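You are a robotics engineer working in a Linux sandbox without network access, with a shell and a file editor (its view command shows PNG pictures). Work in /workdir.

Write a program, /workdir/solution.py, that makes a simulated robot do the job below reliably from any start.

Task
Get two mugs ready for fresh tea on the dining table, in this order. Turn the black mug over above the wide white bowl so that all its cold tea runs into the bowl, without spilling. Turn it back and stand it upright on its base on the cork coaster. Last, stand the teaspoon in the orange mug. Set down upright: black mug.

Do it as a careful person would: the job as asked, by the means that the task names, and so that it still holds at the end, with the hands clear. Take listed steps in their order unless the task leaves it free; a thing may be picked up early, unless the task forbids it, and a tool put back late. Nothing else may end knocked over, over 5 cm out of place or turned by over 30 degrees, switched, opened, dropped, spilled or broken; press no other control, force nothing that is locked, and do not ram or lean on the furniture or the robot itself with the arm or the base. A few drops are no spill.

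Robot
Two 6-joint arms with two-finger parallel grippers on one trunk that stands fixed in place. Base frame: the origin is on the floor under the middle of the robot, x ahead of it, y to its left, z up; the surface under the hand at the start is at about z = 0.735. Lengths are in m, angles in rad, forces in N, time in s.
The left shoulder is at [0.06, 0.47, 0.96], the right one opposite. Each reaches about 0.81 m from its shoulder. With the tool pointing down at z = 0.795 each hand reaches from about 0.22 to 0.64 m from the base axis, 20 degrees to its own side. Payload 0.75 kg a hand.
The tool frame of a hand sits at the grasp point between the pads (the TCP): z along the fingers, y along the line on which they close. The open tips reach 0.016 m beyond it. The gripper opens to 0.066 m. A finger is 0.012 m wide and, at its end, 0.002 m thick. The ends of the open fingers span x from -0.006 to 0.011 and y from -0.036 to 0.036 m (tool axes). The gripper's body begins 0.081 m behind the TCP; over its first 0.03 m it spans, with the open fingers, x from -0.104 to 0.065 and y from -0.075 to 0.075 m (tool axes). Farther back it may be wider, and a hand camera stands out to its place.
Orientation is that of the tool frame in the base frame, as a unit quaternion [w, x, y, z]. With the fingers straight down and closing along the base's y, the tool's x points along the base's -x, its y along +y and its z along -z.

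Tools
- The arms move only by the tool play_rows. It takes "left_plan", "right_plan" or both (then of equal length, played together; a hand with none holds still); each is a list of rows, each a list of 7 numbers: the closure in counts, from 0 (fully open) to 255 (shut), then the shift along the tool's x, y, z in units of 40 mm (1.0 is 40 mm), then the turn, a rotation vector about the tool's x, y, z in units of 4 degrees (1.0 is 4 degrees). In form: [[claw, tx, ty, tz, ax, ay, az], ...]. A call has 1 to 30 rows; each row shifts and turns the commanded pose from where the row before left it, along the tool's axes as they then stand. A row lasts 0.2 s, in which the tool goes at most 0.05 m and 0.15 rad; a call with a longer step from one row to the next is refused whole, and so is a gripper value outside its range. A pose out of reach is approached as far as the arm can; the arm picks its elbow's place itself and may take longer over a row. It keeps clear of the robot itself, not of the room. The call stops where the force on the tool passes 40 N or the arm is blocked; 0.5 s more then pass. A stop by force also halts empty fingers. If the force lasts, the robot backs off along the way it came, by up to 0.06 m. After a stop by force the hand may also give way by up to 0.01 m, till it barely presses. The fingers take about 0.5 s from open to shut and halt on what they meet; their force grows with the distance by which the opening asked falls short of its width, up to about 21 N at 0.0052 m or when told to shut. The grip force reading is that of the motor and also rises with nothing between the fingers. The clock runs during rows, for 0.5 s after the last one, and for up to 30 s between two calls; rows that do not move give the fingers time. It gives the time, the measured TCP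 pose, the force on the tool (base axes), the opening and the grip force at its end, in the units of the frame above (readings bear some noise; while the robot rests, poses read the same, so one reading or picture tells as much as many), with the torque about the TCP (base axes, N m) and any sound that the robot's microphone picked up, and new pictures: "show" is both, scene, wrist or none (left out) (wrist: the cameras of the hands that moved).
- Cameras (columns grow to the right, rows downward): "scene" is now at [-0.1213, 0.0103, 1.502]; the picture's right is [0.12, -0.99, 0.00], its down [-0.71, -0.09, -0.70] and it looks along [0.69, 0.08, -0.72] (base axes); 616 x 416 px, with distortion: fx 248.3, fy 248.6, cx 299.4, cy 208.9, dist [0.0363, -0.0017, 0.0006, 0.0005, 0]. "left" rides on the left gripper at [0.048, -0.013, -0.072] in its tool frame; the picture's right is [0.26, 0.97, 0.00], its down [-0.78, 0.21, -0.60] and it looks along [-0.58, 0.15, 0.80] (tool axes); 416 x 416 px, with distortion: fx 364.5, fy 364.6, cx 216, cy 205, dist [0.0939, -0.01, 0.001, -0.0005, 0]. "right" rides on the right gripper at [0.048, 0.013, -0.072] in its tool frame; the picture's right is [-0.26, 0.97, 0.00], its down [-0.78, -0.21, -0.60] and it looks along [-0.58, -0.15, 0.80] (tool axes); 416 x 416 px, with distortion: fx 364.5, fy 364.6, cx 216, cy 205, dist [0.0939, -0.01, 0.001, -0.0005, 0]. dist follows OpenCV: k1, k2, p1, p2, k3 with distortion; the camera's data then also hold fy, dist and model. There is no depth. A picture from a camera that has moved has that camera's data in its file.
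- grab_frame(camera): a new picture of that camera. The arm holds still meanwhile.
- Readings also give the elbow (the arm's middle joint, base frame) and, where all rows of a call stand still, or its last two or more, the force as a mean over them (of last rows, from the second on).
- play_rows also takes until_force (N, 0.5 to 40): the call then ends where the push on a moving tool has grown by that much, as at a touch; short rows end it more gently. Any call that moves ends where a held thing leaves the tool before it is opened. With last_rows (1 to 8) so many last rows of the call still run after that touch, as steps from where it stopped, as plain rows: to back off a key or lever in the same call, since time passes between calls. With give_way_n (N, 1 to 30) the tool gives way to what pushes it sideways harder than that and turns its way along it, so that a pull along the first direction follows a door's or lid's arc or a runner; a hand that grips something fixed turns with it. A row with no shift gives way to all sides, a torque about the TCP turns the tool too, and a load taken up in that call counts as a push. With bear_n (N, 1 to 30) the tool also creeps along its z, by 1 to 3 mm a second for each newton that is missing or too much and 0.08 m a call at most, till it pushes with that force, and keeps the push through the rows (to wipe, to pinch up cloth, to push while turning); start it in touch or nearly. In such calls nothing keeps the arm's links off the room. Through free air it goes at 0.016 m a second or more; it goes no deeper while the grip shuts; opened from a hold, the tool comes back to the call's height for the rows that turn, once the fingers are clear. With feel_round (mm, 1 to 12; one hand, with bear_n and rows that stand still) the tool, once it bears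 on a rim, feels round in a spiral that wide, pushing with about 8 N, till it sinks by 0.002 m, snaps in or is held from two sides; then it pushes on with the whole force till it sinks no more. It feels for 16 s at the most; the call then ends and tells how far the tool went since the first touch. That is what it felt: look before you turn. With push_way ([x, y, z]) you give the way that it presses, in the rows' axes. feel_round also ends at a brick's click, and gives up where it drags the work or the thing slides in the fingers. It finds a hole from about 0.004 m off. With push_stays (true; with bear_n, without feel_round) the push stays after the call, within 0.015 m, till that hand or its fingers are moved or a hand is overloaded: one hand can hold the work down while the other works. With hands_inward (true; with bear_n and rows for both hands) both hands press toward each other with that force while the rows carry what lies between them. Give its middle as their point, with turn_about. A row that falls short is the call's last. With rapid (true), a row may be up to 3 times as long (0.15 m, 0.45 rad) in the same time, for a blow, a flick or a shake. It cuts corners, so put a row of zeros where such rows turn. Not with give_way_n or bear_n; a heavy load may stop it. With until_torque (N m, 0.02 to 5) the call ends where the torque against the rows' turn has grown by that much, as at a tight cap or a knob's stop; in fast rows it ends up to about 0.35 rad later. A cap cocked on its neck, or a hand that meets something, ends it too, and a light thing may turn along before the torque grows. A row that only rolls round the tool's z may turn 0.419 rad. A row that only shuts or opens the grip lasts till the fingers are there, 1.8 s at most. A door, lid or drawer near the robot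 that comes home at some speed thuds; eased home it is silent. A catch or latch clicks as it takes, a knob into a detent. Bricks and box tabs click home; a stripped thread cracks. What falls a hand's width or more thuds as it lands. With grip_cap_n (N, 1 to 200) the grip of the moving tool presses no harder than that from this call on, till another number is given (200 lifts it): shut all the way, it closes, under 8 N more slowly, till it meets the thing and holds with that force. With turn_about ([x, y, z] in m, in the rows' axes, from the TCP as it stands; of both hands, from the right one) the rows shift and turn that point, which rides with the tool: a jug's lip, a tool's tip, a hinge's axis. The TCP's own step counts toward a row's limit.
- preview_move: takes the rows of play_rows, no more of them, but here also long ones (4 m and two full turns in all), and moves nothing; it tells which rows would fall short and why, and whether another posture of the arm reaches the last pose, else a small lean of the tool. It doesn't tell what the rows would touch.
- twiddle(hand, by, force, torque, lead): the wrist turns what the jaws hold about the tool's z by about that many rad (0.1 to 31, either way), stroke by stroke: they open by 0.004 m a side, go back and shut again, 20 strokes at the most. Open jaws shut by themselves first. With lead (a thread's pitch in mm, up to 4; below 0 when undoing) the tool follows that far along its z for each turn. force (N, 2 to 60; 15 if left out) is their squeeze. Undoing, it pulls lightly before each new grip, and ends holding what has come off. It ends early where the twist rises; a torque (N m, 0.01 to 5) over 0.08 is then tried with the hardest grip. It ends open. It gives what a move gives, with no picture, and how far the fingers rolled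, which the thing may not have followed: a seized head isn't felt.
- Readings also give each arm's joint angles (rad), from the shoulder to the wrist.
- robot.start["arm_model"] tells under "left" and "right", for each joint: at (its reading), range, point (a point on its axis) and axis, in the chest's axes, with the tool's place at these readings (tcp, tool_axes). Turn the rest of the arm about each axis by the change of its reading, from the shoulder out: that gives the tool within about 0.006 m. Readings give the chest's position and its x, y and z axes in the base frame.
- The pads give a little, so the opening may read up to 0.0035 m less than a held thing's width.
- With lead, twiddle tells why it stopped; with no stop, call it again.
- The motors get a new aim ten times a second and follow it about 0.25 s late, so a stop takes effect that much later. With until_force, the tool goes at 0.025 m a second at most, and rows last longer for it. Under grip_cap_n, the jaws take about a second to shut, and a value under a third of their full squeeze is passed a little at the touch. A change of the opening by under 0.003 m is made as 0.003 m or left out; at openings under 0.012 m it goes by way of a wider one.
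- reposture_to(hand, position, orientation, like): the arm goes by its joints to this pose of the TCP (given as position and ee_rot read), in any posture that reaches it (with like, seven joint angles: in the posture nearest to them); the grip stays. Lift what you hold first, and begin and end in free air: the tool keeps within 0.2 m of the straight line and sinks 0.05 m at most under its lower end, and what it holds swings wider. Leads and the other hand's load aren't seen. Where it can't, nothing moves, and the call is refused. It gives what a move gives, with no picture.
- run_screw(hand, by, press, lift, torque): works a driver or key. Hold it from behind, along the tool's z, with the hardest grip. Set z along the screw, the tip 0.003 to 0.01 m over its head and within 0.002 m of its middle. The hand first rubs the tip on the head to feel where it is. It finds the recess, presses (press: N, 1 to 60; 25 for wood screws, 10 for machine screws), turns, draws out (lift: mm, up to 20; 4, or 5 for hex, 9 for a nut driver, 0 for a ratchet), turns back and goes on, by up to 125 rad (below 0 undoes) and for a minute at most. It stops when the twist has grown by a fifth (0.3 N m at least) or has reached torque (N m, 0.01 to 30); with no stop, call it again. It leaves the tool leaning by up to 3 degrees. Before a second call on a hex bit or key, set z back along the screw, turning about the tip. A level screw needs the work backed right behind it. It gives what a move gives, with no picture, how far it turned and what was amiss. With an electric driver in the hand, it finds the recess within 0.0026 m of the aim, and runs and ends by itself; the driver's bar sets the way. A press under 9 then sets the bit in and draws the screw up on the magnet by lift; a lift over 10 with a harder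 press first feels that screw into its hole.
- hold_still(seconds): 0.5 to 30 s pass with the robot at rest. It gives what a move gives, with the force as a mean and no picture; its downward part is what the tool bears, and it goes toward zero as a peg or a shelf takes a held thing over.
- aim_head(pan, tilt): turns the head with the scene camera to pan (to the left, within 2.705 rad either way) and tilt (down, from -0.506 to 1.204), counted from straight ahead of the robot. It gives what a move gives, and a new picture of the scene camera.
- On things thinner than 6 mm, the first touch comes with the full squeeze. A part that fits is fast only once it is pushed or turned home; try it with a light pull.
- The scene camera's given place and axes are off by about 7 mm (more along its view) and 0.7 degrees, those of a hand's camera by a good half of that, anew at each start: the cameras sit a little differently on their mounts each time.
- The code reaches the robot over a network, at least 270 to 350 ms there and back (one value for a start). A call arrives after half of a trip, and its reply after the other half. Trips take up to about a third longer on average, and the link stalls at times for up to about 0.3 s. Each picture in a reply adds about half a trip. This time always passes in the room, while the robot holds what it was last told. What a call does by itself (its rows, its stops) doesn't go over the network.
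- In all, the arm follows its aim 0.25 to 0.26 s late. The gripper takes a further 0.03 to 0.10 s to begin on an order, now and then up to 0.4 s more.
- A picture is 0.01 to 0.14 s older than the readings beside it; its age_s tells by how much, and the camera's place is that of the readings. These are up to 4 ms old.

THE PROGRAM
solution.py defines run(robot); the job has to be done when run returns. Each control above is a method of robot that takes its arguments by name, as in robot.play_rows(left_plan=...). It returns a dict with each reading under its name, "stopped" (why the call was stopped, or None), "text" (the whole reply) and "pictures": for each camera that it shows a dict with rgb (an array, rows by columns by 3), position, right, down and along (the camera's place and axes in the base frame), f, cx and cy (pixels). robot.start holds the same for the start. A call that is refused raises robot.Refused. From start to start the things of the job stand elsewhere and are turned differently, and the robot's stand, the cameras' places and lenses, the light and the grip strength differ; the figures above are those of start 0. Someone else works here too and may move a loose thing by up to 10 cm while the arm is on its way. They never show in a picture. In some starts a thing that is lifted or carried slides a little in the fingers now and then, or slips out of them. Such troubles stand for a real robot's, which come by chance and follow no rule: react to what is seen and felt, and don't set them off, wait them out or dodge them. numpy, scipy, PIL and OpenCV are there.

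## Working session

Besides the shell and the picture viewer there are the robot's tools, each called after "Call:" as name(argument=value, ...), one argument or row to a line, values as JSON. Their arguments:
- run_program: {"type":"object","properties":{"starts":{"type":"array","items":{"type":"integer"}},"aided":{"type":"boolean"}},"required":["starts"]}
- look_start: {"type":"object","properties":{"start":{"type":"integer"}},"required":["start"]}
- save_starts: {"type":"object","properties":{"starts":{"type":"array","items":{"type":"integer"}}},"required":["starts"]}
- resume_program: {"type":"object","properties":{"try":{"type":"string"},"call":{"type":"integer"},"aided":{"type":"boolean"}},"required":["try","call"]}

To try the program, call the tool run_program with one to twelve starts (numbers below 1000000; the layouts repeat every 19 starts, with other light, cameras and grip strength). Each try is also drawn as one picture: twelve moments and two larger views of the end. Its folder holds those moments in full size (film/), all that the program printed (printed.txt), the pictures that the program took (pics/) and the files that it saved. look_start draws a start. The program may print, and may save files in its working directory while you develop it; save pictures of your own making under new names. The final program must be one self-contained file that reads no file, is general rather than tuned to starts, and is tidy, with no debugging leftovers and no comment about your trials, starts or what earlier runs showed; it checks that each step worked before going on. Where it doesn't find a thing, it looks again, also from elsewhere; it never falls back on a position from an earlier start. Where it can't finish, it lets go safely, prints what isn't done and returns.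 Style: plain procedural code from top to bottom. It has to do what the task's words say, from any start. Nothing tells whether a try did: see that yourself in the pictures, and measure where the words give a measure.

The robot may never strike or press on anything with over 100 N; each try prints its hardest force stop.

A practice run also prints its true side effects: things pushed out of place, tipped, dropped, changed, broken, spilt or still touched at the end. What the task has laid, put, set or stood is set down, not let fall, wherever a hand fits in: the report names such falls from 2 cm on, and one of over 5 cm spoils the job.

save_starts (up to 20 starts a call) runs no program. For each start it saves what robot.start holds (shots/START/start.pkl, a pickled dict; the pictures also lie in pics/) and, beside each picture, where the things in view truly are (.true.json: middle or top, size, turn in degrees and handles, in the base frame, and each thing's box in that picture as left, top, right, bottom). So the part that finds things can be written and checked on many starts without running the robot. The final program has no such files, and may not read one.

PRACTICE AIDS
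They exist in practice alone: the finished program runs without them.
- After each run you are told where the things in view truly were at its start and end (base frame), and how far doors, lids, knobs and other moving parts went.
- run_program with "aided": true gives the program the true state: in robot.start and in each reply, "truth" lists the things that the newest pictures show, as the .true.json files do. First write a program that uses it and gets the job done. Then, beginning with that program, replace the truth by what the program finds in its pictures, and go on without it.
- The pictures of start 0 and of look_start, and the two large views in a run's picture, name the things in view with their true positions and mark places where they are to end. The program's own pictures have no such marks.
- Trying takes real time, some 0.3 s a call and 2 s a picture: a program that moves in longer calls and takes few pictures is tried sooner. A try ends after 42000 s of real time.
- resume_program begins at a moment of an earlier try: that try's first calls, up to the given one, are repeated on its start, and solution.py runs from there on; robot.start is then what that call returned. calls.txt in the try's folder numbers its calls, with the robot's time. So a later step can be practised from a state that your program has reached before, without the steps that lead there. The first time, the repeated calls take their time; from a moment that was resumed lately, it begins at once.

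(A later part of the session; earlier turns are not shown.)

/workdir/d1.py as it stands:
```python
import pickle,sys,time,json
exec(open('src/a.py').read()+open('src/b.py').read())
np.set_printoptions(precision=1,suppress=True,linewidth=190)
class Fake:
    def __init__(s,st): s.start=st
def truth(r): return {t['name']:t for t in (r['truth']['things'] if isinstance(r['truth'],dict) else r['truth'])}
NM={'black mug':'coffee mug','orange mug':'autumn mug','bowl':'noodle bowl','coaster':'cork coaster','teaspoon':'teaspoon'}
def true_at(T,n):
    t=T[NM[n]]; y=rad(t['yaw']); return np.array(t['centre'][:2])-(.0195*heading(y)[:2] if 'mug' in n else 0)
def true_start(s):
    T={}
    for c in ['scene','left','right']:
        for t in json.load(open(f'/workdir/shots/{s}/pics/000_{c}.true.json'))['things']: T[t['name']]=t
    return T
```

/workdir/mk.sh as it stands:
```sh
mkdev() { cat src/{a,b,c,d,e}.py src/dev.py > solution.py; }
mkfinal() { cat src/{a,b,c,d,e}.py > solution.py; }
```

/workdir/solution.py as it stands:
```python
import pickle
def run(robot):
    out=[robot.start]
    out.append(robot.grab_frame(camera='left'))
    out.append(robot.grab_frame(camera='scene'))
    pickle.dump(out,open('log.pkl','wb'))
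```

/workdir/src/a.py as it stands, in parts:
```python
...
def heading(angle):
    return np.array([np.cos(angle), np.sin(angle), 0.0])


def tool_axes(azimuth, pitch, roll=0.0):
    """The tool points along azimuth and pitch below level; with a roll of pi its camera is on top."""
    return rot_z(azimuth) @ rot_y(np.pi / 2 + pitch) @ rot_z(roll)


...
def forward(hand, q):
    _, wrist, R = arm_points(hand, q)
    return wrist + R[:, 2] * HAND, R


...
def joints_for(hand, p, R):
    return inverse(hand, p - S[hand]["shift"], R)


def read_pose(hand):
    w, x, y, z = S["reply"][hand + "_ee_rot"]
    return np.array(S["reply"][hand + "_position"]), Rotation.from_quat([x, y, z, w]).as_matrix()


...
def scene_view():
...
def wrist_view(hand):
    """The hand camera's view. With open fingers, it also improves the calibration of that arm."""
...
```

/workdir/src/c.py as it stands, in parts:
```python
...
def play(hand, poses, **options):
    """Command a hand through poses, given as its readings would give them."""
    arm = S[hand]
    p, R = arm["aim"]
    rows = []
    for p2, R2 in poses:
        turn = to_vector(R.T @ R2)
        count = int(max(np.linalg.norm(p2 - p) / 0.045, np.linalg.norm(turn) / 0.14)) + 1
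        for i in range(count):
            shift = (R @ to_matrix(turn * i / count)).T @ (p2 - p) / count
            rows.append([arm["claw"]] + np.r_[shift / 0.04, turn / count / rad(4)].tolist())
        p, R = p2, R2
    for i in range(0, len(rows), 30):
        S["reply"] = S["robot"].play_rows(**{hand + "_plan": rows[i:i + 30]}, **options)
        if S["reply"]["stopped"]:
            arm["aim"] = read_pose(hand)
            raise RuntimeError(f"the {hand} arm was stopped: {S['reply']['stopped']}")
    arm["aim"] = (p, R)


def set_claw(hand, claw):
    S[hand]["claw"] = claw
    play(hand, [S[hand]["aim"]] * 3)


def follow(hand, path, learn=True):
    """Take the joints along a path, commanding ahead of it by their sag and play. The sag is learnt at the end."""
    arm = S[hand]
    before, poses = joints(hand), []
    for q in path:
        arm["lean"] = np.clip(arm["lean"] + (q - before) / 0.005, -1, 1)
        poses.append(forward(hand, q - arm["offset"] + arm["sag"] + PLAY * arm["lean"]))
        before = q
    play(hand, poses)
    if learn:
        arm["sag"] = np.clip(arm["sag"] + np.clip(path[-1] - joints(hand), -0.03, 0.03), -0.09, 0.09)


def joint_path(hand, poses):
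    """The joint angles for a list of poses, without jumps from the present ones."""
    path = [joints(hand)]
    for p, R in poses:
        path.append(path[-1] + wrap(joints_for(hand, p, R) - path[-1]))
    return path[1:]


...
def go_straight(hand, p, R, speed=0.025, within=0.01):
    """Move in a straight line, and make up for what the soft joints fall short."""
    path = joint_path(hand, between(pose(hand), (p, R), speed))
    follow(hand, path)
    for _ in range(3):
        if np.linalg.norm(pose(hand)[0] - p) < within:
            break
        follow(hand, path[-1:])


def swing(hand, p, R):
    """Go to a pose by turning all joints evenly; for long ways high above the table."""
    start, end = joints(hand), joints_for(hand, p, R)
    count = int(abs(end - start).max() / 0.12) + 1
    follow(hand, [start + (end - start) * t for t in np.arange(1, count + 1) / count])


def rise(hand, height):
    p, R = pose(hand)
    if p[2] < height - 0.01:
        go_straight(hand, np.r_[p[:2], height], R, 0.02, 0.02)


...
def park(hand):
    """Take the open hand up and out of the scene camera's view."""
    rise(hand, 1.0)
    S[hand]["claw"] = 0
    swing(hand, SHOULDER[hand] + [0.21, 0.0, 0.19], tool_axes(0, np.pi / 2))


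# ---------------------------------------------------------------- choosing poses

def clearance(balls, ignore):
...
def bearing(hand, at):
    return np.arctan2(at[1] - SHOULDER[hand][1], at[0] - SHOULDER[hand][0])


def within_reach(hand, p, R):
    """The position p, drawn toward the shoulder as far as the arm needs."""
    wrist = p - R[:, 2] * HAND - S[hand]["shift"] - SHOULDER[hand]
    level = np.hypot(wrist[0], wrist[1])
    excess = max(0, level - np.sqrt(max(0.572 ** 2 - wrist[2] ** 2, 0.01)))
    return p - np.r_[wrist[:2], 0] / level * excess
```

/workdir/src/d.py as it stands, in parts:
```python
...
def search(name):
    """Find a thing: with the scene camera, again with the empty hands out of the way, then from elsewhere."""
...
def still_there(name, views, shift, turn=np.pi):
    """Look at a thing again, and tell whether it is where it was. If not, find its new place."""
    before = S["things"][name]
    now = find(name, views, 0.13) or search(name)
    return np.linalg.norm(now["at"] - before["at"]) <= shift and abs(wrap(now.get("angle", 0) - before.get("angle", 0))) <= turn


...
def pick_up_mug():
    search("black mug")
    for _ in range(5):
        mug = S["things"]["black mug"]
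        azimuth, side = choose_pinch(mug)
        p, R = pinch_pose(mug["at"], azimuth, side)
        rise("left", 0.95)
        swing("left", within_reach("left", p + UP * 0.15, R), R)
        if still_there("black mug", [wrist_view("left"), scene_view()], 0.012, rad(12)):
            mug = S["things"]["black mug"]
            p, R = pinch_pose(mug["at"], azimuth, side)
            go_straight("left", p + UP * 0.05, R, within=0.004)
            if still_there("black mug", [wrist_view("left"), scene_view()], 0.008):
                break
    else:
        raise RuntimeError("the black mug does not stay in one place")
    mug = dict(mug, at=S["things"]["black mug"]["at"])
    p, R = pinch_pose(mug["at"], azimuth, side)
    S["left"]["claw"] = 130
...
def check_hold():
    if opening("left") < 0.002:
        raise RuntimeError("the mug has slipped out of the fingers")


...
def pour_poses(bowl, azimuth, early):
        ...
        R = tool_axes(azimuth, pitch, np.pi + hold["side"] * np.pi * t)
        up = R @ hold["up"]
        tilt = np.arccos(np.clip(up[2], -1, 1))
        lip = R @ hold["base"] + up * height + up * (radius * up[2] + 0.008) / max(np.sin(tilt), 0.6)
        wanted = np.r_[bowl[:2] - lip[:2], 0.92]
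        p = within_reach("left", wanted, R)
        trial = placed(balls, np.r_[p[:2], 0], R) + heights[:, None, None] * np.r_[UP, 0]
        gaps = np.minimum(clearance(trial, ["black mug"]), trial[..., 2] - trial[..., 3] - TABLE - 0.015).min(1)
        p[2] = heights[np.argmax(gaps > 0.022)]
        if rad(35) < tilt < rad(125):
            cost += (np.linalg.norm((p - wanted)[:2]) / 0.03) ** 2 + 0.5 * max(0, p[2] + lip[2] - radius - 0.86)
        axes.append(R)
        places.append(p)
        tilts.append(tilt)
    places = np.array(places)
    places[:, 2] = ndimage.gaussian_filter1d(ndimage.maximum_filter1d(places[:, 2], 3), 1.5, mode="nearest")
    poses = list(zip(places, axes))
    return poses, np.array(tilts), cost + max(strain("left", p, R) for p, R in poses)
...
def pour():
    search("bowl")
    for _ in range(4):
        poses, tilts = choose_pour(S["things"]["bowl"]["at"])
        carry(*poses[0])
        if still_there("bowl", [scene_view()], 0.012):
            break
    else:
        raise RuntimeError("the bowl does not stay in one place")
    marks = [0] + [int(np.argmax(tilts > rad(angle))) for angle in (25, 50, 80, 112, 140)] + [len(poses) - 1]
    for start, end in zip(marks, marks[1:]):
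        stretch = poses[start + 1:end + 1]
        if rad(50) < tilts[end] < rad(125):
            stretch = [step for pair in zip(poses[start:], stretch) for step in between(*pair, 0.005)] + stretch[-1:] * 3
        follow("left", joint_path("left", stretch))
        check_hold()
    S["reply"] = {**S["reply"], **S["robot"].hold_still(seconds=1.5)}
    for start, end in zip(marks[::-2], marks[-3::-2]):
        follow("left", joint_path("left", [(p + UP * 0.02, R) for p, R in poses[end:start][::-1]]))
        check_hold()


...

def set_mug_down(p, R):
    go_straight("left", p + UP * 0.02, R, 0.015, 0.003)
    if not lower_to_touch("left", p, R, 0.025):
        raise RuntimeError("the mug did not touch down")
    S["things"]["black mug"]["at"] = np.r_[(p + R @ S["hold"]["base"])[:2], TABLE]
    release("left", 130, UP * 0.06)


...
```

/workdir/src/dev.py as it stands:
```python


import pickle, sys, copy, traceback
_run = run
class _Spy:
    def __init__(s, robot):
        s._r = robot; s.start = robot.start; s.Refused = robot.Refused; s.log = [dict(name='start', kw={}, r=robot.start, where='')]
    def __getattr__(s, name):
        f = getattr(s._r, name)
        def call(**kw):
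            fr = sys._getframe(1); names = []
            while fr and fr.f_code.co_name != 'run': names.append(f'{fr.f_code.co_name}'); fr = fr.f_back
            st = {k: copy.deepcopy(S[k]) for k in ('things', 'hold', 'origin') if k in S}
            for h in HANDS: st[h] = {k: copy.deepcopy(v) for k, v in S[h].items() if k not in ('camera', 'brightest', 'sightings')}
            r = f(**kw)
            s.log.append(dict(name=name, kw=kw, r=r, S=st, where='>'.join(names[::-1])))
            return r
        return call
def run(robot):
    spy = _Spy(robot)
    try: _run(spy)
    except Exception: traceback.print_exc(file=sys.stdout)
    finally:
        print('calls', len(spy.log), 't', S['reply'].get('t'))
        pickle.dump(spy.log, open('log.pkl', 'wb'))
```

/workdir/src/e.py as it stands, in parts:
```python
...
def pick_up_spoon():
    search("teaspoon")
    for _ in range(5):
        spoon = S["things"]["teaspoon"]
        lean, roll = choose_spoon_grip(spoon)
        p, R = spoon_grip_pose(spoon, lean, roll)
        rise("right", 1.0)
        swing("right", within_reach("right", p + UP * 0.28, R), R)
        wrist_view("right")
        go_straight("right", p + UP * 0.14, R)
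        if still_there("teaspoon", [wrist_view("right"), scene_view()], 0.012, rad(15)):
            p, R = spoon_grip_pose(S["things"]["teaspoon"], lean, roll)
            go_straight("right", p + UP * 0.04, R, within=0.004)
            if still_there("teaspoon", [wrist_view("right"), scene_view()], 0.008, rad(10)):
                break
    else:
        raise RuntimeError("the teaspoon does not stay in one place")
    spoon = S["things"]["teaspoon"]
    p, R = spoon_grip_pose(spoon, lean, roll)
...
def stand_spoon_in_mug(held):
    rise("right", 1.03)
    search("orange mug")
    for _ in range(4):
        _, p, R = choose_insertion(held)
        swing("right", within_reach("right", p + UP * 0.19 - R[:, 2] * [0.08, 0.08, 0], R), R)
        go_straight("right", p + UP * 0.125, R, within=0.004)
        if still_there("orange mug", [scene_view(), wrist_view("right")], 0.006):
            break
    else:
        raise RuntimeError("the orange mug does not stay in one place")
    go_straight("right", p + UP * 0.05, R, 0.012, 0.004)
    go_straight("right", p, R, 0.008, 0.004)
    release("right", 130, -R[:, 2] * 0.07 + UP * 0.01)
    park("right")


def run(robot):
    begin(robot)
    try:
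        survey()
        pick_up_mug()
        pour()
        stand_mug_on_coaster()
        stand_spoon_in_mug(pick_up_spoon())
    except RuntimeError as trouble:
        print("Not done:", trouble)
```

View /workdir/v/m.png

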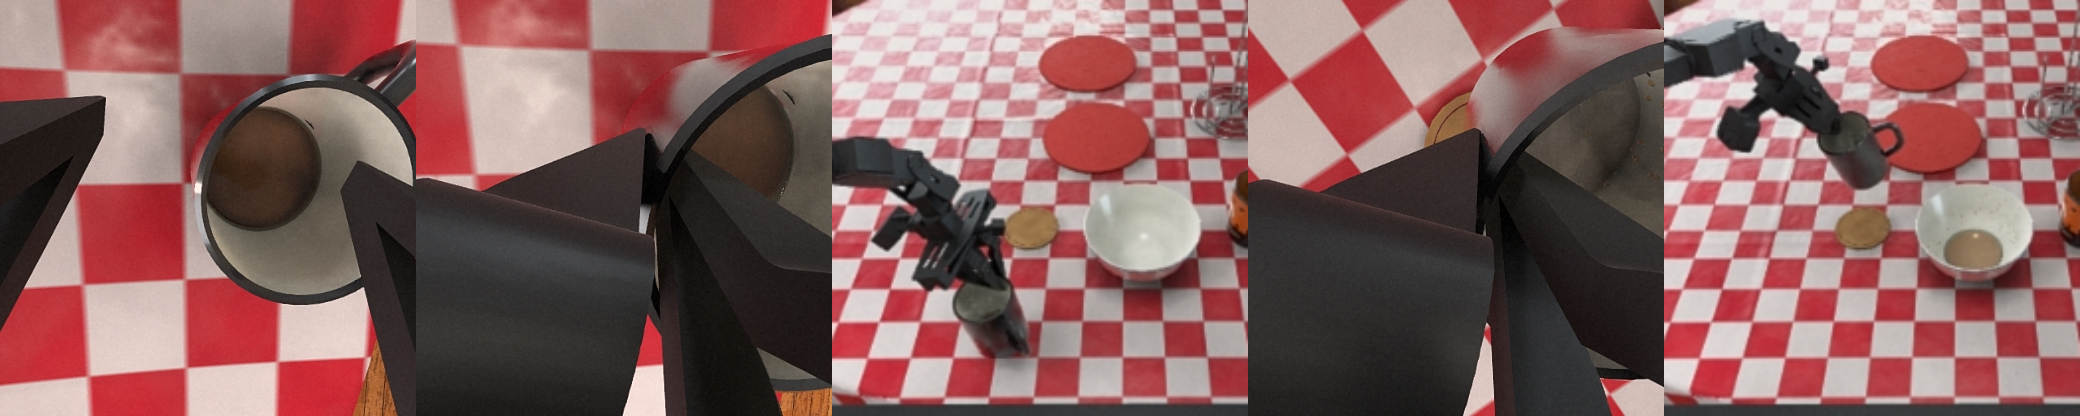

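```bash
cd /workdir; cp -r src src_v1; python - <<'E'
import re
c=open('src/c.py').read()
c=c.replace('''        poses.append(forward(hand, q - arm["offset"] + arm["sag"] + PLAY * arm["lean"]))
''','''        poses.append(forward(hand, np.clip(q - arm["offset"] + arm["sag"] + PLAY * arm["lean"], LOWEST + 0.02, HIGHEST - 0.02)))
''')
c=c.replace('''            arm["aim"] = read_pose(hand)
            raise''','''            arm.update(aim=read_pose(hand), sag=np.zeros(6))
            raise''')
c=c.replace('''# ---------------------------------------------------------------- choosing poses
''','''def watch(hand, at):
    """Point the free hand's camera at a place, from that hand's own side."""
    azimuth = bearing(hand, at)
    R = tool_axes(azimuth, rad(72))
    rise(hand, 1.0)
    swing(hand, within_reach(hand, at - 0.38 * heading(azimuth) + UP * 0.28, R), R)


# ---------------------------------------------------------------- choosing poses
''')
c=c.replace('0.572 ** 2','0.57 ** 2')
open('src/c.py','w').write(c)
d=open('src/d.py').read()
d=d.replace('''        p[2] = heights[np.argmax(gaps > 0.022)]
''','''        p[2] = heights[np.argmax(gaps > 0.026)]
        while joints_for("left", p, R)[1] > HIGHEST[1] - rad(8):
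            p = within_reach("left", p + UP * 0.004, R)
''')
d=d.replace('''        follow("left", joint_path("left", stretch))
        check_hold()
''','''        follow("left", joint_path("left", stretch))
        check_hold()
        if tilts[end] < rad(90): scene_view()
''')
d=d.replace('''    go_straight("left", p + UP * 0.02, R, 0.015, 0.003)
''','''    go_straight("left", p + UP * 0.05, R, 0.015, 0.005)
    scene_view()
    go_straight("left", p + UP * 0.02, R, 0.015, 0.003)
    scene_view()
''')
d=d.replace('''    set_mug_down(p, R)
    park("left")
''','''    set_mug_down(p, R)
    set_claw("left", 0)
    wrist_view("left")
    park("left")
    scene_view()
''')
open('src/d.py','w').write(d)
e=open('src/e.py').read()
e=e.replace('''    search("orange mug")
    for _ in range(4):
''','''    watch("left", S["things"]["orange mug"]["at"])
    still_there("orange mug", [wrist_view("left"), scene_view()], 0.006)
    for _ in range(4):
''')
e=e.replace('''        if still_there("orange mug", [scene_view(), wrist_view("right")], 0.006):
''','''        wrist_view("right")
        if still_there("orange mug", [wrist_view("left"), scene_view()], 0.006):
''')
e=e.replace('''    go_straight("right", p, R, 0.008, 0.004)
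''','''    wrist_view("left")
    go_straight("right", p, R, 0.008, 0.004)
''')
e=e.replace('''    park("right")


def run''','''    park("right")
    wrist_view("left")
    park("left")
    scene_view()


def run''')
e=e.replace('''        stand_spoon_in_mug(pick_up_spoon())
''','''        for _ in range(3):
            try:
                stand_spoon_in_mug(pick_up_spoon())
                break
            except RuntimeError as trouble:
                print(trouble)
                S["right"]["load"] = np.zeros((0, 4))
                park("right")
                park("left")
''')
open('src/e.py','w').write(e)
E
cat t16.py
```

```text
exec(open('d1.py').read()+''.join(open(f'src/{c}.py').read() for c in 'cde'))
D=np.degrees
for s in range(19):
    begin(Fake(pickle.load(open(f'shots/{s}/start.pkl','rb')))); T=true_start(s); map_clutter(scene_view())
    for n in NM: S['things'][n]=dict(at=np.r_[true_at(T,n),TABLE],angle=rad(T[NM[n]]['yaw']+(90 if n=='teaspoon' else 0)))
    t0=time.time(); mug=S['things']['black mug']; az,side=choose_pinch(mug); p,R=pinch_pose(mug['at'],az,side); base=mug['at']
    o=f"{s} side {side} D {D(wrap(az-bearing('left',base))):.0f} h {D(abs(wrap(mug['angle']-az-side*np.pi/2))):.0f} st {strain('left',p,R):.1f} cr {crowding('left',p,R,['black mug']):.1f}"
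    S["hold"] = dict(side=side, base=R.T @ (base - p), up=R.T @ UP, taken_from=base)
    body = [np.r_[base + UP * z, 0.047] for z in (0.026, 0.066)] + [np.r_[base + UP * 0.05 + 0.052 * heading(mug["angle"]), 0.03]]
    S["left"]["load"] = placed(np.array(body), -R.T @ p, R.T)
    b=S['things']['bowl']['at']
    opts=[(pour_poses(b,bearing('left',b)-side*rad(off),e),off,e) for off in (20,30,40,50) for e in (0,1)]
    (P,tl,c),off,e=min(opts,key=lambda o:o[0][2]); Q=np.array([joints_for('left',*x) for x in P])
    def lip(p,R):
        up=R@S['hold']['up']; d=-UP+up*up[2]; return p+R@S['hold']['base']+up*.092+.039*d/np.linalg.norm(d)
    LL=np.array([lip(*x) for x,t in zip(P,tl) if rad(45)<t<rad(120)])
    o+=f" | pour {off},{e} c {c:.1f} tilt {D(tl[-1]):.0f} lipz {LL[:,2].min():.3f}-{LL[:,2].max():.3f} off {np.linalg.norm(LL[:,:2]-b[:2],axis=1).max():.3f} zend {P[-1][0][2]:.2f} dq {D(abs(np.diff(Q,axis=0)).max()):.0f} q5 {D(Q[:,4].min()):.0f}"
    c=S['things']['coaster']['at']; p,R=choose_stand(c+UP*.006); o+=f" | stand r {reach_of('left',p,R):.3f} q6 {D(joints_for('left',p,R)[5]):.0f} cr {crowding('left',p,R,['black mug']):.1f}"
    S['things']['black mug']['at']=c
    sp=S['things']['teaspoon']; lean,roll=choose_spoon_grip(sp); p,R=spoon_grip_pose(sp,lean,roll); c,p2,R2=choose_insertion(spoon_in_hand(sp,p,R))
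    o+=f" | sp {D(lean):.0f},{D(roll):.0f} st {strain('right',p,R):.1f} cr {crowding('right',p,R,[]):.1f} ins {c:.1f} az {D(np.arctan2(R2[1,2],R2[0,2])):.0f} p {D(-np.arcsin(R2[2,2])):.0f} t {time.time()-t0:.1f}"
    print(o)
```

```bash
cd /workdir; python t16.py; . ./mk.sh; mkdev
```

```text
0 side 1 D -90 h 131 st 0.0 cr 0.0 | pour 30,0 c 3.1 tilt 163 lipz 0.865-0.920 off 0.008 zend 0.99 dq 13 q5 36 | stand r 0.411 q6 139 cr 0.0 | sp 5,0 st 0.0 cr 5.2 ins 36.8 az -18 p 17 t 0.2
1 side 1 D -15 h 93 st 0.0 cr 12.0 | pour 30,1 c 3.2 tilt 163 lipz 0.853-0.930 off 0.008 zend 0.99 dq 10 q5 38 | stand r 0.561 q6 122 cr 3.3 | sp 5,180 st 0.0 cr 0.1 ins 25.3 az -47 p 17 t 0.2
2 side 1 D -15 h 137 st 0.0 cr 12.0 | pour 20,1 c 34.5 tilt 163 lipz 0.846-0.908 off 0.053 zend 1.02 dq 11 q5 26 | stand r 0.469 q6 146 cr 0.0 | sp 5,0 st 0.0 cr 1.5 ins 11.0 az -11 p 17 t 0.2
3 side 1 D -55 h 120 st 0.0 cr 0.0 | pour 20,1 c 3.2 tilt 163 lipz 0.861-0.918 off 0.008 zend 0.99 dq 12 q5 27 | stand r 0.498 q6 148 cr 0.0 | sp 5,0 st 1.7 cr 0.0 ins 23.7 az -21 p 25 t 0.2
4 side 1 D -15 h 75 st 0.0 cr 0.0 | pour 20,1 c 7.1 tilt 163 lipz 0.845-0.910 off 0.008 zend 1.00 dq 11 q5 27 | stand r 0.464 q6 145 cr 0.0 | sp 15,0 st 0.0 cr 0.0 ins 0.1 az -2 p 35 t 0.2
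5 side 1 D -15 h 135 st 0.0 cr 0.0 | pour 20,1 c 7.3 tilt 163 lipz 0.846-0.908 off 0.008 zend 1.01 dq 11 q5 27 | stand r 0.399 q6 129 cr 0.0 | sp 15,0 st 0.0 cr 0.3 ins 0.2 az -18 p 35 t 0.2
6 side 1 D -75 h 72 st 0.0 cr 0.0 | pour 20,1 c 6.5 tilt 163 lipz 0.845-0.912 off 0.008 zend 1.00 dq 11 q5 27 | stand r 0.460 q6 145 cr 0.0 | sp 5,180 st 0.0 cr 2.9 ins 24.5 az -66 p 17 t 0.2
7 side 1 D -20 h 91 st 0.0 cr 13.5 | pour 30,0 c 2.8 tilt 163 lipz 0.846-0.901 off 0.008 zend 0.99 dq 13 q5 36 | stand r 0.538 q6 152 cr 0.0 | sp 5,0 st 1.6 cr 0.0 ins 9.0 az -2 p 17 t 0.1
8 side 1 D -45 h 73 st 0.0 cr 0.0 | pour 20,1 c 6.1 tilt 163 lipz 0.845-0.915 off 0.008 zend 0.99 dq 11 q5 27 | stand r 0.507 q6 149 cr 0.0 | sp 15,0 st 0.0 cr 0.0 ins 5.0 az -13 p 27 t 0.2
9 side 1 D -20 h 105 st 0.0 cr 0.0 | pour 30,0 c 2.7 tilt 163 lipz 0.846-0.901 off 0.008 zend 0.99 dq 13 q5 36 | stand r 0.513 q6 150 cr 0.0 | sp 5,0 st 0.0 cr 3.4 ins 0.6 az -37 p 25 t 0.2
10 side 1 D -70 h 122 st 0.0 cr 0.0 | pour 20,1 c 10.4 tilt 163 lipz 0.864-0.904 off 0.017 zend 1.02 dq 11 q5 26 | stand r 0.472 q6 146 cr 0.0 | sp 5,180 st 0.0 cr 0.0 ins 21.5 az -52 p 17 t 0.2
11 side 1 D -25 h 102 st 0.0 cr 0.0 | pour 30,1 c 1.3 tilt 163 lipz 0.854-0.904 off 0.008 zend 0.99 dq 11 q5 37 | stand r 0.571 q6 154 cr 0.0 | sp 5,0 st 0.0 cr 1.9 ins 0.6 az -56 p 25 t 0.2
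12 side 1 D -35 h 120 st 0.0 cr 12.0 | pour 20,1 c 9.2 tilt 163 lipz 0.861-0.904 off 0.013 zend 1.01 dq 11 q5 26 | stand r 0.394 q6 128 cr 0.0 | sp 25,0 st 0.0 cr 0.0 ins 1.4 az -36 p 37 t 0.2
13 side 1 D -145 h 69 st 0.0 cr 0.0 | pour 20,1 c 2.9 tilt 163 lipz 0.844-0.904 off 0.008 zend 0.99 dq 13 q5 26 | stand r 0.523 q6 150 cr 0.0 | sp 5,180 st 0.0 cr 2.7 ins 25.7 az -53 p 17 t 0.2
14 side 1 D -80 h 122 st 0.0 cr 0.0 | pour 20,1 c 3.0 tilt 163 lipz 0.864-0.904 off 0.008 zend 0.99 dq 13 q5 26 | stand r 0.520 q6 150 cr 0.0 | sp 5,0 st 0.0 cr 1.6 ins 0.8 az -38 p 25 t 0.2
15 side 1 D -55 h 124 st 0.0 cr 0.0 | pour 20,1 c 3.0 tilt 163 lipz 0.864-0.904 off 0.008 zend 0.99 dq 13 q5 26 | stand r 0.389 q6 127 cr 0.0 | sp 5,0 st 0.0 cr 0.0 ins 0.6 az -26 p 25 t 0.2
16 side 1 D -70 h 71 st 0.0 cr 0.0 | pour 20,1 c 11.8 tilt 163 lipz 0.844-0.904 off 0.022 zend 1.02 dq 11 q5 26 | stand r 0.517 q6 150 cr 0.0 | sp 25,0 st 0.0 cr 0.0 ins 17.9 az -50 p 37 t 0.2
17 side 1 D -80 h 126 st 0.0 cr 0.0 | pour 30,0 c 2.3 tilt 163 lipz 0.865-0.901 off 0.008 zend 0.99 dq 13 q5 36 | stand r 0.533 q6 151 cr 0.0 | sp 5,0 st 0.0 cr 3.0 ins 2.3 az -29 p 17 t 0.2
18 side 1 D -125 h 70 st 0.0 cr 0.0 | pour 30,0 c 0.2 tilt 163 lipz 0.846-0.901 off 0.008 zend 0.99 dq 13 q5 35 | stand r 0.466 q6 145 cr 0.0 | sp 25,0 st 0.0 cr 0.0 ins 0.0 az -31 p 37 t 0.1
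```

Call:
run_program(
  starts=[2,3,4,5,6,7,8,9,10,11,12,13],
  aided=true,
)

```text
start 2: the program ran to its end; ended at 74 s after 39 calls; force stops 1, the hardest at 40 N; side effects: mug tipped; mug is still touched; picture: runs/012_start2/film.png
truly, at the start (base frame, m): coffee mug middle [0.324, -0.025, 0.781], turned 151.0 degrees; noodle bowl middle [0.543, -0.065, 0.773], turned -109.0 degrees; cork coaster middle [0.537, 0.224, 0.738], turned 15.0 degrees; teaspoon middle [0.332, -0.351, 0.74], turned 61.0 degrees; autumn mug middle [0.578, -0.272, 0.788], turned 116.0 degrees
truly, at the end (base frame, m): coffee mug middle [0.554, -0.07, 0.886], turned 110.0 degrees; noodle bowl middle [0.543, -0.065, 0.773], turned -109.0 degrees; cork coaster middle [0.537, 0.224, 0.738], turned 15.0 degrees; teaspoon middle [0.332, -0.351, 0.74], turned 61.0 degrees; autumn mug middle [0.578, -0.272, 0.788], turned 116.0 degrees; round trivet middle [0.772, 0.011, 0.739], turned 90.0 degrees; plastic box lid middle [0.625, -0.475, 0.988], turned 130.0 degrees; paper towel stand middle [0.848, -0.265, 0.887], turned 130.0 degrees; plastic tub middle [0.445, -0.56, 0.805], turned 90.0 degrees; oilcloth clip middle [0.232, -0.43, 0.723], turned 90.0 degrees
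Not done: the left arm was stopped: stopped in row 2 (left hand): the force on the tool passed its limit at 40 N (the readings are from after the stop); the commanded pose is now the measured one
calls 40 t 73.7

start 3: the program ran to its end; ended at 165 s after 91 calls; force stops 0; side effects: none; picture: runs/012_start3/film.png
truly, at the start (base frame, m): coffee mug middle [0.298, 0.166, 0.781], turned -134.0 degrees; noodle bowl middle [0.479, -0.022, 0.773], turned -172.0 degrees; cork coaster middle [0.536, 0.163, 0.738], turned -156.0 degrees; teaspoon middle [0.359, -0.289, 0.74], turned -51.0 degrees; autumn mug middle [0.525, -0.226, 0.788], turned -102.0 degrees; plastic box lid middle [0.625, -0.425, 0.988], turned 130.0 degrees; oilcloth clip middle [0.232, -0.38, 0.723], turned 90.0 degrees
truly, at the end (base frame, m): coffee mug middle [0.565, 0.13, 0.787], turned -62.0 degrees; noodle bowl middle [0.479, -0.022, 0.773], turned -172.0 degrees; cork coaster middle [0.536, 0.162, 0.738], turned -156.0 degrees; teaspoon middle [0.549, -0.225, 0.807], turned 54.0 degrees; autumn mug middle [0.525, -0.226, 0.788], turned -102.0 degrees; plastic tub middle [0.445, -0.51, 0.805], turned 90.0 degrees; plastic box lid middle [0.625, -0.425, 0.988], turned 130.0 degrees; oilcloth clip middle [0.232, -0.38, 0.723], turned 90.0 degrees
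calls 92 t 164.7

start 4: the program ran to its end; ended at 55 s after 26 calls; force stops 1, the hardest at 40 N; side effects: mug tipped; mug is still touched; picture: runs/012_start4/film.png
truly, at the start (base frame, m): coffee mug middle [0.539, 0.254, 0.781], turned -24.0 degrees; noodle bowl middle [0.553, 0.013, 0.773], turned -9.0 degrees; cork coaster middle [0.586, 0.389, 0.738], turned 1.0 degrees; teaspoon middle [0.386, -0.123, 0.74], turned -162.0 degrees; autumn mug middle [0.618, -0.162, 0.788], turned 162.0 degrees; oilcloth clip middle [0.282, -0.33, 0.723], turned 90.0 degrees
truly, at the end (base frame, m): coffee mug middle [0.602, -0.027, 0.883], turned 28.0 degrees; noodle bowl middle [0.553, 0.013, 0.773], turned -9.0 degrees; teaspoon middle [0.386, -0.123, 0.74], turned -162.0 degrees; autumn mug middle [0.618, -0.162, 0.788], turned 162.0 degrees; round trivet middle [0.822, 0.111, 0.739], turned 90.0 degrees; plastic box lid middle [0.675, -0.375, 0.988], turned 130.0 degrees; paper towel stand middle [0.898, -0.165, 0.887], turned 130.0 degrees; plastic tub middle [0.495, -0.46, 0.805], turned 90.0 degrees; oilcloth clip middle [0.282, -0.33, 0.723], turned 90.0 degrees
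Not done: the left arm was stopped: stopped in row 5 (left hand): the force on the tool passed its limit at 40 N (the readings are from after the stop); the commanded pose is now the measured one
calls 27 t 54.6

start 5: the program ran to its end; ended at 50 s after 25 calls; force stops 1, the hardest at 40 N; side effects: mug tipped; mug is still touched; picture: runs/012_start5/film.png
truly, at the start (base frame, m): coffee mug middle [0.349, 0.066, 0.781], turned 157.0 degrees; noodle bowl middle [0.593, 0.056, 0.773], turned 176.0 degrees; cork coaster middle [0.485, 0.294, 0.738], turned -132.0 degrees; teaspoon middle [0.444, -0.297, 0.74], turned 163.0 degrees; autumn mug middle [0.625, -0.234, 0.788], turned -170.0 degrees
truly, at the end (base frame, m): coffee mug middle [0.643, 0.032, 0.863], turned 92.0 degrees; noodle bowl middle [0.593, 0.056, 0.773], turned 176.0 degrees; cork coaster middle [0.485, 0.294, 0.738], turned -132.0 degrees; teaspoon middle [0.444, -0.297, 0.74], turned 163.0 degrees; autumn mug middle [0.625, -0.234, 0.788], turned -170.0 degrees; round trivet middle [0.822, 0.061, 0.739], turned 90.0 degrees; paper towel stand middle [0.898, -0.215, 0.887], turned 130.0 degrees; plastic tub middle [0.495, -0.51, 0.805], turned 90.0 degrees; oilcloth clip middle [0.282, -0.38, 0.723], turned 90.0 degrees
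Not done: the left arm was stopped: stopped in row 7 (left hand): the force on the tool passed its limit at 40 N (the readings are from after the stop); the commanded pose is now the measured one
calls 26 t 49.7

start 6: the program ran to its end; ended at 45 s after 25 calls; force stops 1, the hardest at 40 N; side effects: mug tipped; mug is still touched; picture: runs/012_start6/film.png
truly, at the start (base frame, m): coffee mug middle [0.415, 0.151, 0.781], turned 43.0 degrees; noodle bowl middle [0.448, -0.071, 0.773], turned -88.0 degrees; cork coaster middle [0.565, 0.315, 0.738], turned -67.0 degrees; teaspoon middle [0.414, -0.41, 0.74], turned -40.0 degrees; autumn mug middle [0.515, -0.256, 0.788], turned 173.0 degrees
truly, at the end (base frame, m): coffee mug middle [0.508, -0.107, 0.882], turned 35.0 degrees; noodle bowl middle [0.448, -0.071, 0.773], turned -88.0 degrees; cork coaster middle [0.565, 0.315, 0.738], turned -67.0 degrees; teaspoon middle [0.414, -0.41, 0.74], turned -40.0 degrees; autumn mug middle [0.515, -0.256, 0.788], turned 173.0 degrees; round trivet middle [0.822, 0.011, 0.739], turned 90.0 degrees; plastic box lid middle [0.675, -0.475, 0.988], turned 130.0 degrees; oilcloth clip middle [0.282, -0.43, 0.723], turned 90.0 degrees; plastic tub middle [0.495, -0.56, 0.805], turned 90.0 degrees
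Not done: the left arm was stopped: stopped in row 4 (left hand): the force on the tool passed its limit at 40 N (the readings are from after the stop); the commanded pose is now the measured one
calls 26 t 44.4

start 7: the program ran to its end; ended at 43 s after 22 calls; force stops 1, the hardest at 40 N; side effects: mug tipped; mug is still touched; picture: runs/012_start7/film.png
truly, at the start (base frame, m): coffee mug middle [0.311, 0.125, 0.781], turned 106.0 degrees; noodle bowl middle [0.498, 0.035, 0.773], turned 0.0 degrees; cork coaster middle [0.63, 0.262, 0.738], turned 176.0 degrees; teaspoon middle [0.353, -0.274, 0.74], turned -56.0 degrees; autumn mug middle [0.537, -0.208, 0.788], turned -164.0 degrees; plastic box lid middle [0.625, -0.425, 0.988], turned 130.0 degrees; oilcloth clip middle [0.232, -0.38, 0.723], turned 90.0 degrees
truly, at the end (base frame, m): coffee mug middle [0.557, 0.014, 0.863], turned 54.0 degrees; noodle bowl middle [0.498, 0.035, 0.773], turned 0.0 degrees; cork coaster middle [0.63, 0.262, 0.738], turned 176.0 degrees; teaspoon middle [0.353, -0.274, 0.74], turned -56.0 degrees; autumn mug middle [0.537, -0.208, 0.788], turned -164.0 degrees; round trivet middle [0.772, 0.061, 0.739], turned 90.0 degrees; paper towel stand middle [0.848, -0.215, 0.887], turned 130.0 degrees; plastic box lid middle [0.625, -0.425, 0.988], turned 130.0 degrees; plastic tub middle [0.445, -0.51, 0.805], turned 90.0 degrees; oilcloth clip middle [0.232, -0.38, 0.723], turned 90.0 degrees
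Not done: the left arm was stopped: stopped in row 11 (left hand): the force on the tool passed its limit at 40 N (the readings are from after the stop); the commanded pose is now the measured one
calls 23 t 42.6

start 8: the program ran to its end; ended at 222 s after 114 calls; force stops 1, the hardest at 47 N; side effects: none; picture: runs/012_start8/film.png
truly, at the start (base frame, m): coffee mug middle [0.401, 0.169, 0.781], turned 74.0 degrees; noodle bowl middle [0.509, -0.017, 0.773], turned 171.0 degrees; cork coaster middle [0.554, 0.176, 0.738], turned -116.0 degrees; teaspoon middle [0.301, -0.324, 0.74], turned -164.0 degrees; autumn mug middle [0.604, -0.2, 0.788], turned -148.0 degrees; plastic box lid middle [0.625, -0.425, 0.988], turned 130.0 degrees; oilcloth clip middle [0.232, -0.38, 0.723], turned 90.0 degrees
truly, at the end (base frame, m): coffee mug middle [0.551, 0.186, 0.787], turned 126.0 degrees; noodle bowl middle [0.509, -0.017, 0.773], turned 171.0 degrees; cork coaster middle [0.556, 0.176, 0.738], turned -116.0 degrees; teaspoon middle [0.635, -0.201, 0.804], turned 62.0 degrees; autumn mug middle [0.604, -0.2, 0.788], turned -148.0 degrees; plastic box lid middle [0.625, -0.425, 0.988], turned 130.0 degrees; plastic tub middle [0.445, -0.51, 0.805], turned 90.0 degrees; oilcloth clip middle [0.232, -0.38, 0.723], turned 90.0 degrees
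the right arm was stopped: stopped in row 1 (right hand): the force on the tool passed its limit at 47 N (the readings are from after the stop); the commanded pose is now the measured one
calls 115 t 221.6

start 9: the program ran to its end; ended at 181 s after 92 calls; force stops 0; side effects: none; picture: runs/012_start9/film.png
truly, at the start (base frame, m): coffee mug middle [0.385, 0.17, 0.781], turned 132.0 degrees; noodle bowl middle [0.422, -0.028, 0.773], turned -71.0 degrees; cork coaster middle [0.553, 0.162, 0.738], turned -62.0 degrees; teaspoon middle [0.458, -0.283, 0.74], turned -17.0 degrees; autumn mug middle [0.615, -0.208, 0.788], turned 113.0 degrees; oilcloth clip middle [0.232, -0.38, 0.723], turned 90.0 degrees; plastic box lid middle [0.625, -0.425, 0.988], turned 130.0 degrees
truly, at the end (base frame, m): coffee mug middle [0.563, 0.171, 0.787], turned 164.0 degrees; noodle bowl middle [0.422, -0.028, 0.773], turned -71.0 degrees; cork coaster middle [0.555, 0.161, 0.738], turned -62.0 degrees; teaspoon middle [0.626, -0.226, 0.796], turned 87.0 degrees; autumn mug middle [0.615, -0.208, 0.788], turned 113.0 degrees; plastic box lid middle [0.625, -0.425, 0.988], turned 130.0 degrees; plastic tub middle [0.445, -0.51, 0.805], turned 90.0 degrees; oilcloth clip middle [0.232, -0.38, 0.723], turned 90.0 degrees
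calls 93 t 180.6

start 10: the program ran to its end; ended at 33 s after 19 calls; force stops 0; side effects: none; picture: runs/012_start10/film.png
truly, at the start (base frame, m): coffee mug middle [0.327, 0.149, 0.781], turned -150.0 degrees; noodle bowl middle [0.537, -0.02, 0.773], turned 26.0 degrees; cork coaster middle [0.53, 0.204, 0.738], turned -59.0 degrees; teaspoon middle [0.298, -0.297, 0.74], turned -167.0 degrees; autumn mug middle [0.558, -0.231, 0.788], turned -72.0 degrees; plastic box lid middle [0.625, -0.425, 0.988], turned 130.0 degrees; oilcloth clip middle [0.232, -0.38, 0.723], turned 90.0 degrees
truly, at the end (base frame, m): coffee mug middle [0.291, 0.116, 0.781], turned 179.0 degrees; noodle bowl middle [0.537, -0.02, 0.773], turned 26.0 degrees; cork coaster middle [0.53, 0.204, 0.738], turned -59.0 degrees; teaspoon middle [0.298, -0.297, 0.74], turned -167.0 degrees; autumn mug middle [0.558, -0.231, 0.788], turned -72.0 degrees; plastic box lid middle [0.625, -0.425, 0.988], turned 130.0 degrees; plastic tub middle [0.445, -0.51, 0.805], turned 90.0 degrees; round trivet middle [0.772, 0.061, 0.739], turned 90.0 degrees; oilcloth clip middle [0.232, -0.38, 0.723], turned 90.0 degrees
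Not done: the left arm was stopped: stopped in row 1 (left hand): the held thing left the tool; the commanded pose is now the measured one
calls 20 t 32.6

start 11: the program ran to its end; ended at 165 s after 90 calls; force stops 0; side effects: none; picture: runs/012_start11/film.png
truly, at the start (base frame, m): coffee mug middle [0.399, 0.207, 0.781], turned -73.0 degrees; noodle bowl middle [0.412, 0.005, 0.773], turned 80.0 degrees; cork coaster middle [0.665, 0.261, 0.738], turned 25.0 degrees; teaspoon middle [0.395, -0.279, 0.74], turned 3.0 degrees; autumn mug middle [0.577, -0.235, 0.788], turned 24.0 degrees; plastic box lid middle [0.625, -0.425, 0.988], turned 130.0 degrees; oilcloth clip middle [0.232, -0.38, 0.723], turned 90.0 degrees
truly, at the end (base frame, m): coffee mug middle [0.692, 0.245, 0.787], turned -44.0 degrees; noodle bowl middle [0.412, 0.005, 0.773], turned 80.0 degrees; cork coaster middle [0.664, 0.261, 0.738], turned 25.0 degrees; teaspoon middle [0.591, -0.254, 0.809], turned 73.0 degrees; autumn mug middle [0.577, -0.235, 0.788], turned 24.0 degrees; plastic tub middle [0.445, -0.51, 0.805], turned 90.0 degrees; plastic box lid middle [0.625, -0.425, 0.988], turned 130.0 degrees; oilcloth clip middle [0.232, -0.38, 0.723], turned 90.0 degrees
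calls 91 t 164.3

start 12: the program ran to its end; ended at 46 s after 27 calls; force stops 1, the hardest at 40 N; side effects: mug tipped; mug is still touched; picture: runs/012_start12/film.png
truly, at the start (base frame, m): coffee mug middle [0.357, 0.144, 0.781], turned -110.0 degrees; noodle bowl middle [0.551, -0.001, 0.773], turned -79.0 degrees; cork coaster middle [0.508, 0.393, 0.738], turned 173.0 degrees; teaspoon middle [0.318, -0.136, 0.74], turned 94.0 degrees; autumn mug middle [0.588, -0.239, 0.788], turned -130.0 degrees; plastic box lid middle [0.625, -0.375, 0.988], turned 130.0 degrees; oilcloth clip middle [0.232, -0.33, 0.723], turned 90.0 degrees; plastic tub middle [0.445, -0.46, 0.805], turned 90.0 degrees
truly, at the end (base frame, m): coffee mug middle [0.575, -0.053, 0.854], turned -142.0 degrees; noodle bowl middle [0.552, -0.001, 0.773], turned -80.0 degrees; cork coaster middle [0.508, 0.393, 0.738], turned 173.0 degrees; teaspoon middle [0.318, -0.136, 0.74], turned 94.0 degrees; autumn mug middle [0.588, -0.239, 0.788], turned -130.0 degrees; round trivet middle [0.772, 0.111, 0.739], turned 90.0 degrees; paper towel stand middle [0.848, -0.165, 0.887], turned 130.0 degrees; plastic box lid middle [0.625, -0.375, 0.988], turned 130.0 degrees; plastic tub middle [0.445, -0.46, 0.805], turned 90.0 degrees; oilcloth clip middle [0.232, -0.33, 0.723], turned 90.0 degrees; oilcloth clip middle [0.283, -0.643, 0.723], turned 90.0 degrees
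Not done: the left arm was stopped: stopped in row 7 (left hand): the force on the tool passed its limit at 40 N (the readings are from after the stop); the commanded pose is now the measured one
calls 28 t 46.0

start 13: the program ran to its end; ended at 48 s after 27 calls; force stops 1, the hardest at 40 N; side effects: mug tipped; mug is still touched; picture: runs/012_start13/film.png
truly, at the start (base frame, m): coffee mug middle [0.331, 0.179, 0.781], turned -34.0 degrees; noodle bowl middle [0.472, -0.022, 0.773], turned 15.0 degrees; cork coaster middle [0.625, 0.295, 0.738], turned -86.0 degrees; teaspoon middle [0.338, -0.287, 0.74], turned 67.0 degrees; autumn mug middle [0.566, -0.228, 0.788], turned -12.0 degrees; oilcloth clip middle [0.232, -0.38, 0.723], turned 90.0 degrees; plastic box lid middle [0.625, -0.425, 0.988], turned 130.0 degrees
truly, at the end (base frame, m): coffee mug middle [0.521, -0.065, 0.88], turned 32.0 degrees; noodle bowl middle [0.472, -0.022, 0.773], turned 15.0 degrees; cork coaster middle [0.625, 0.295, 0.738], turned -86.0 degrees; teaspoon middle [0.338, -0.287, 0.74], turned 67.0 degrees; autumn mug middle [0.566, -0.228, 0.788], turned -12.0 degrees; round trivet middle [0.772, 0.061, 0.739], turned 90.0 degrees; plastic box lid middle [0.625, -0.425, 0.988], turned 130.0 degrees; plastic tub middle [0.445, -0.51, 0.805], turned 90.0 degrees; paper towel stand middle [0.848, -0.215, 0.887], turned 130.0 degrees; oilcloth clip middle [0.232, -0.38, 0.723], turned 90.0 degrees
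Not done: the left arm was stopped: stopped in row 3 (left hand): the force on the tool passed its limit at 40 N (the readings are from after the stop); the commanded pose is now the measured one
calls 28 t 48.1
```

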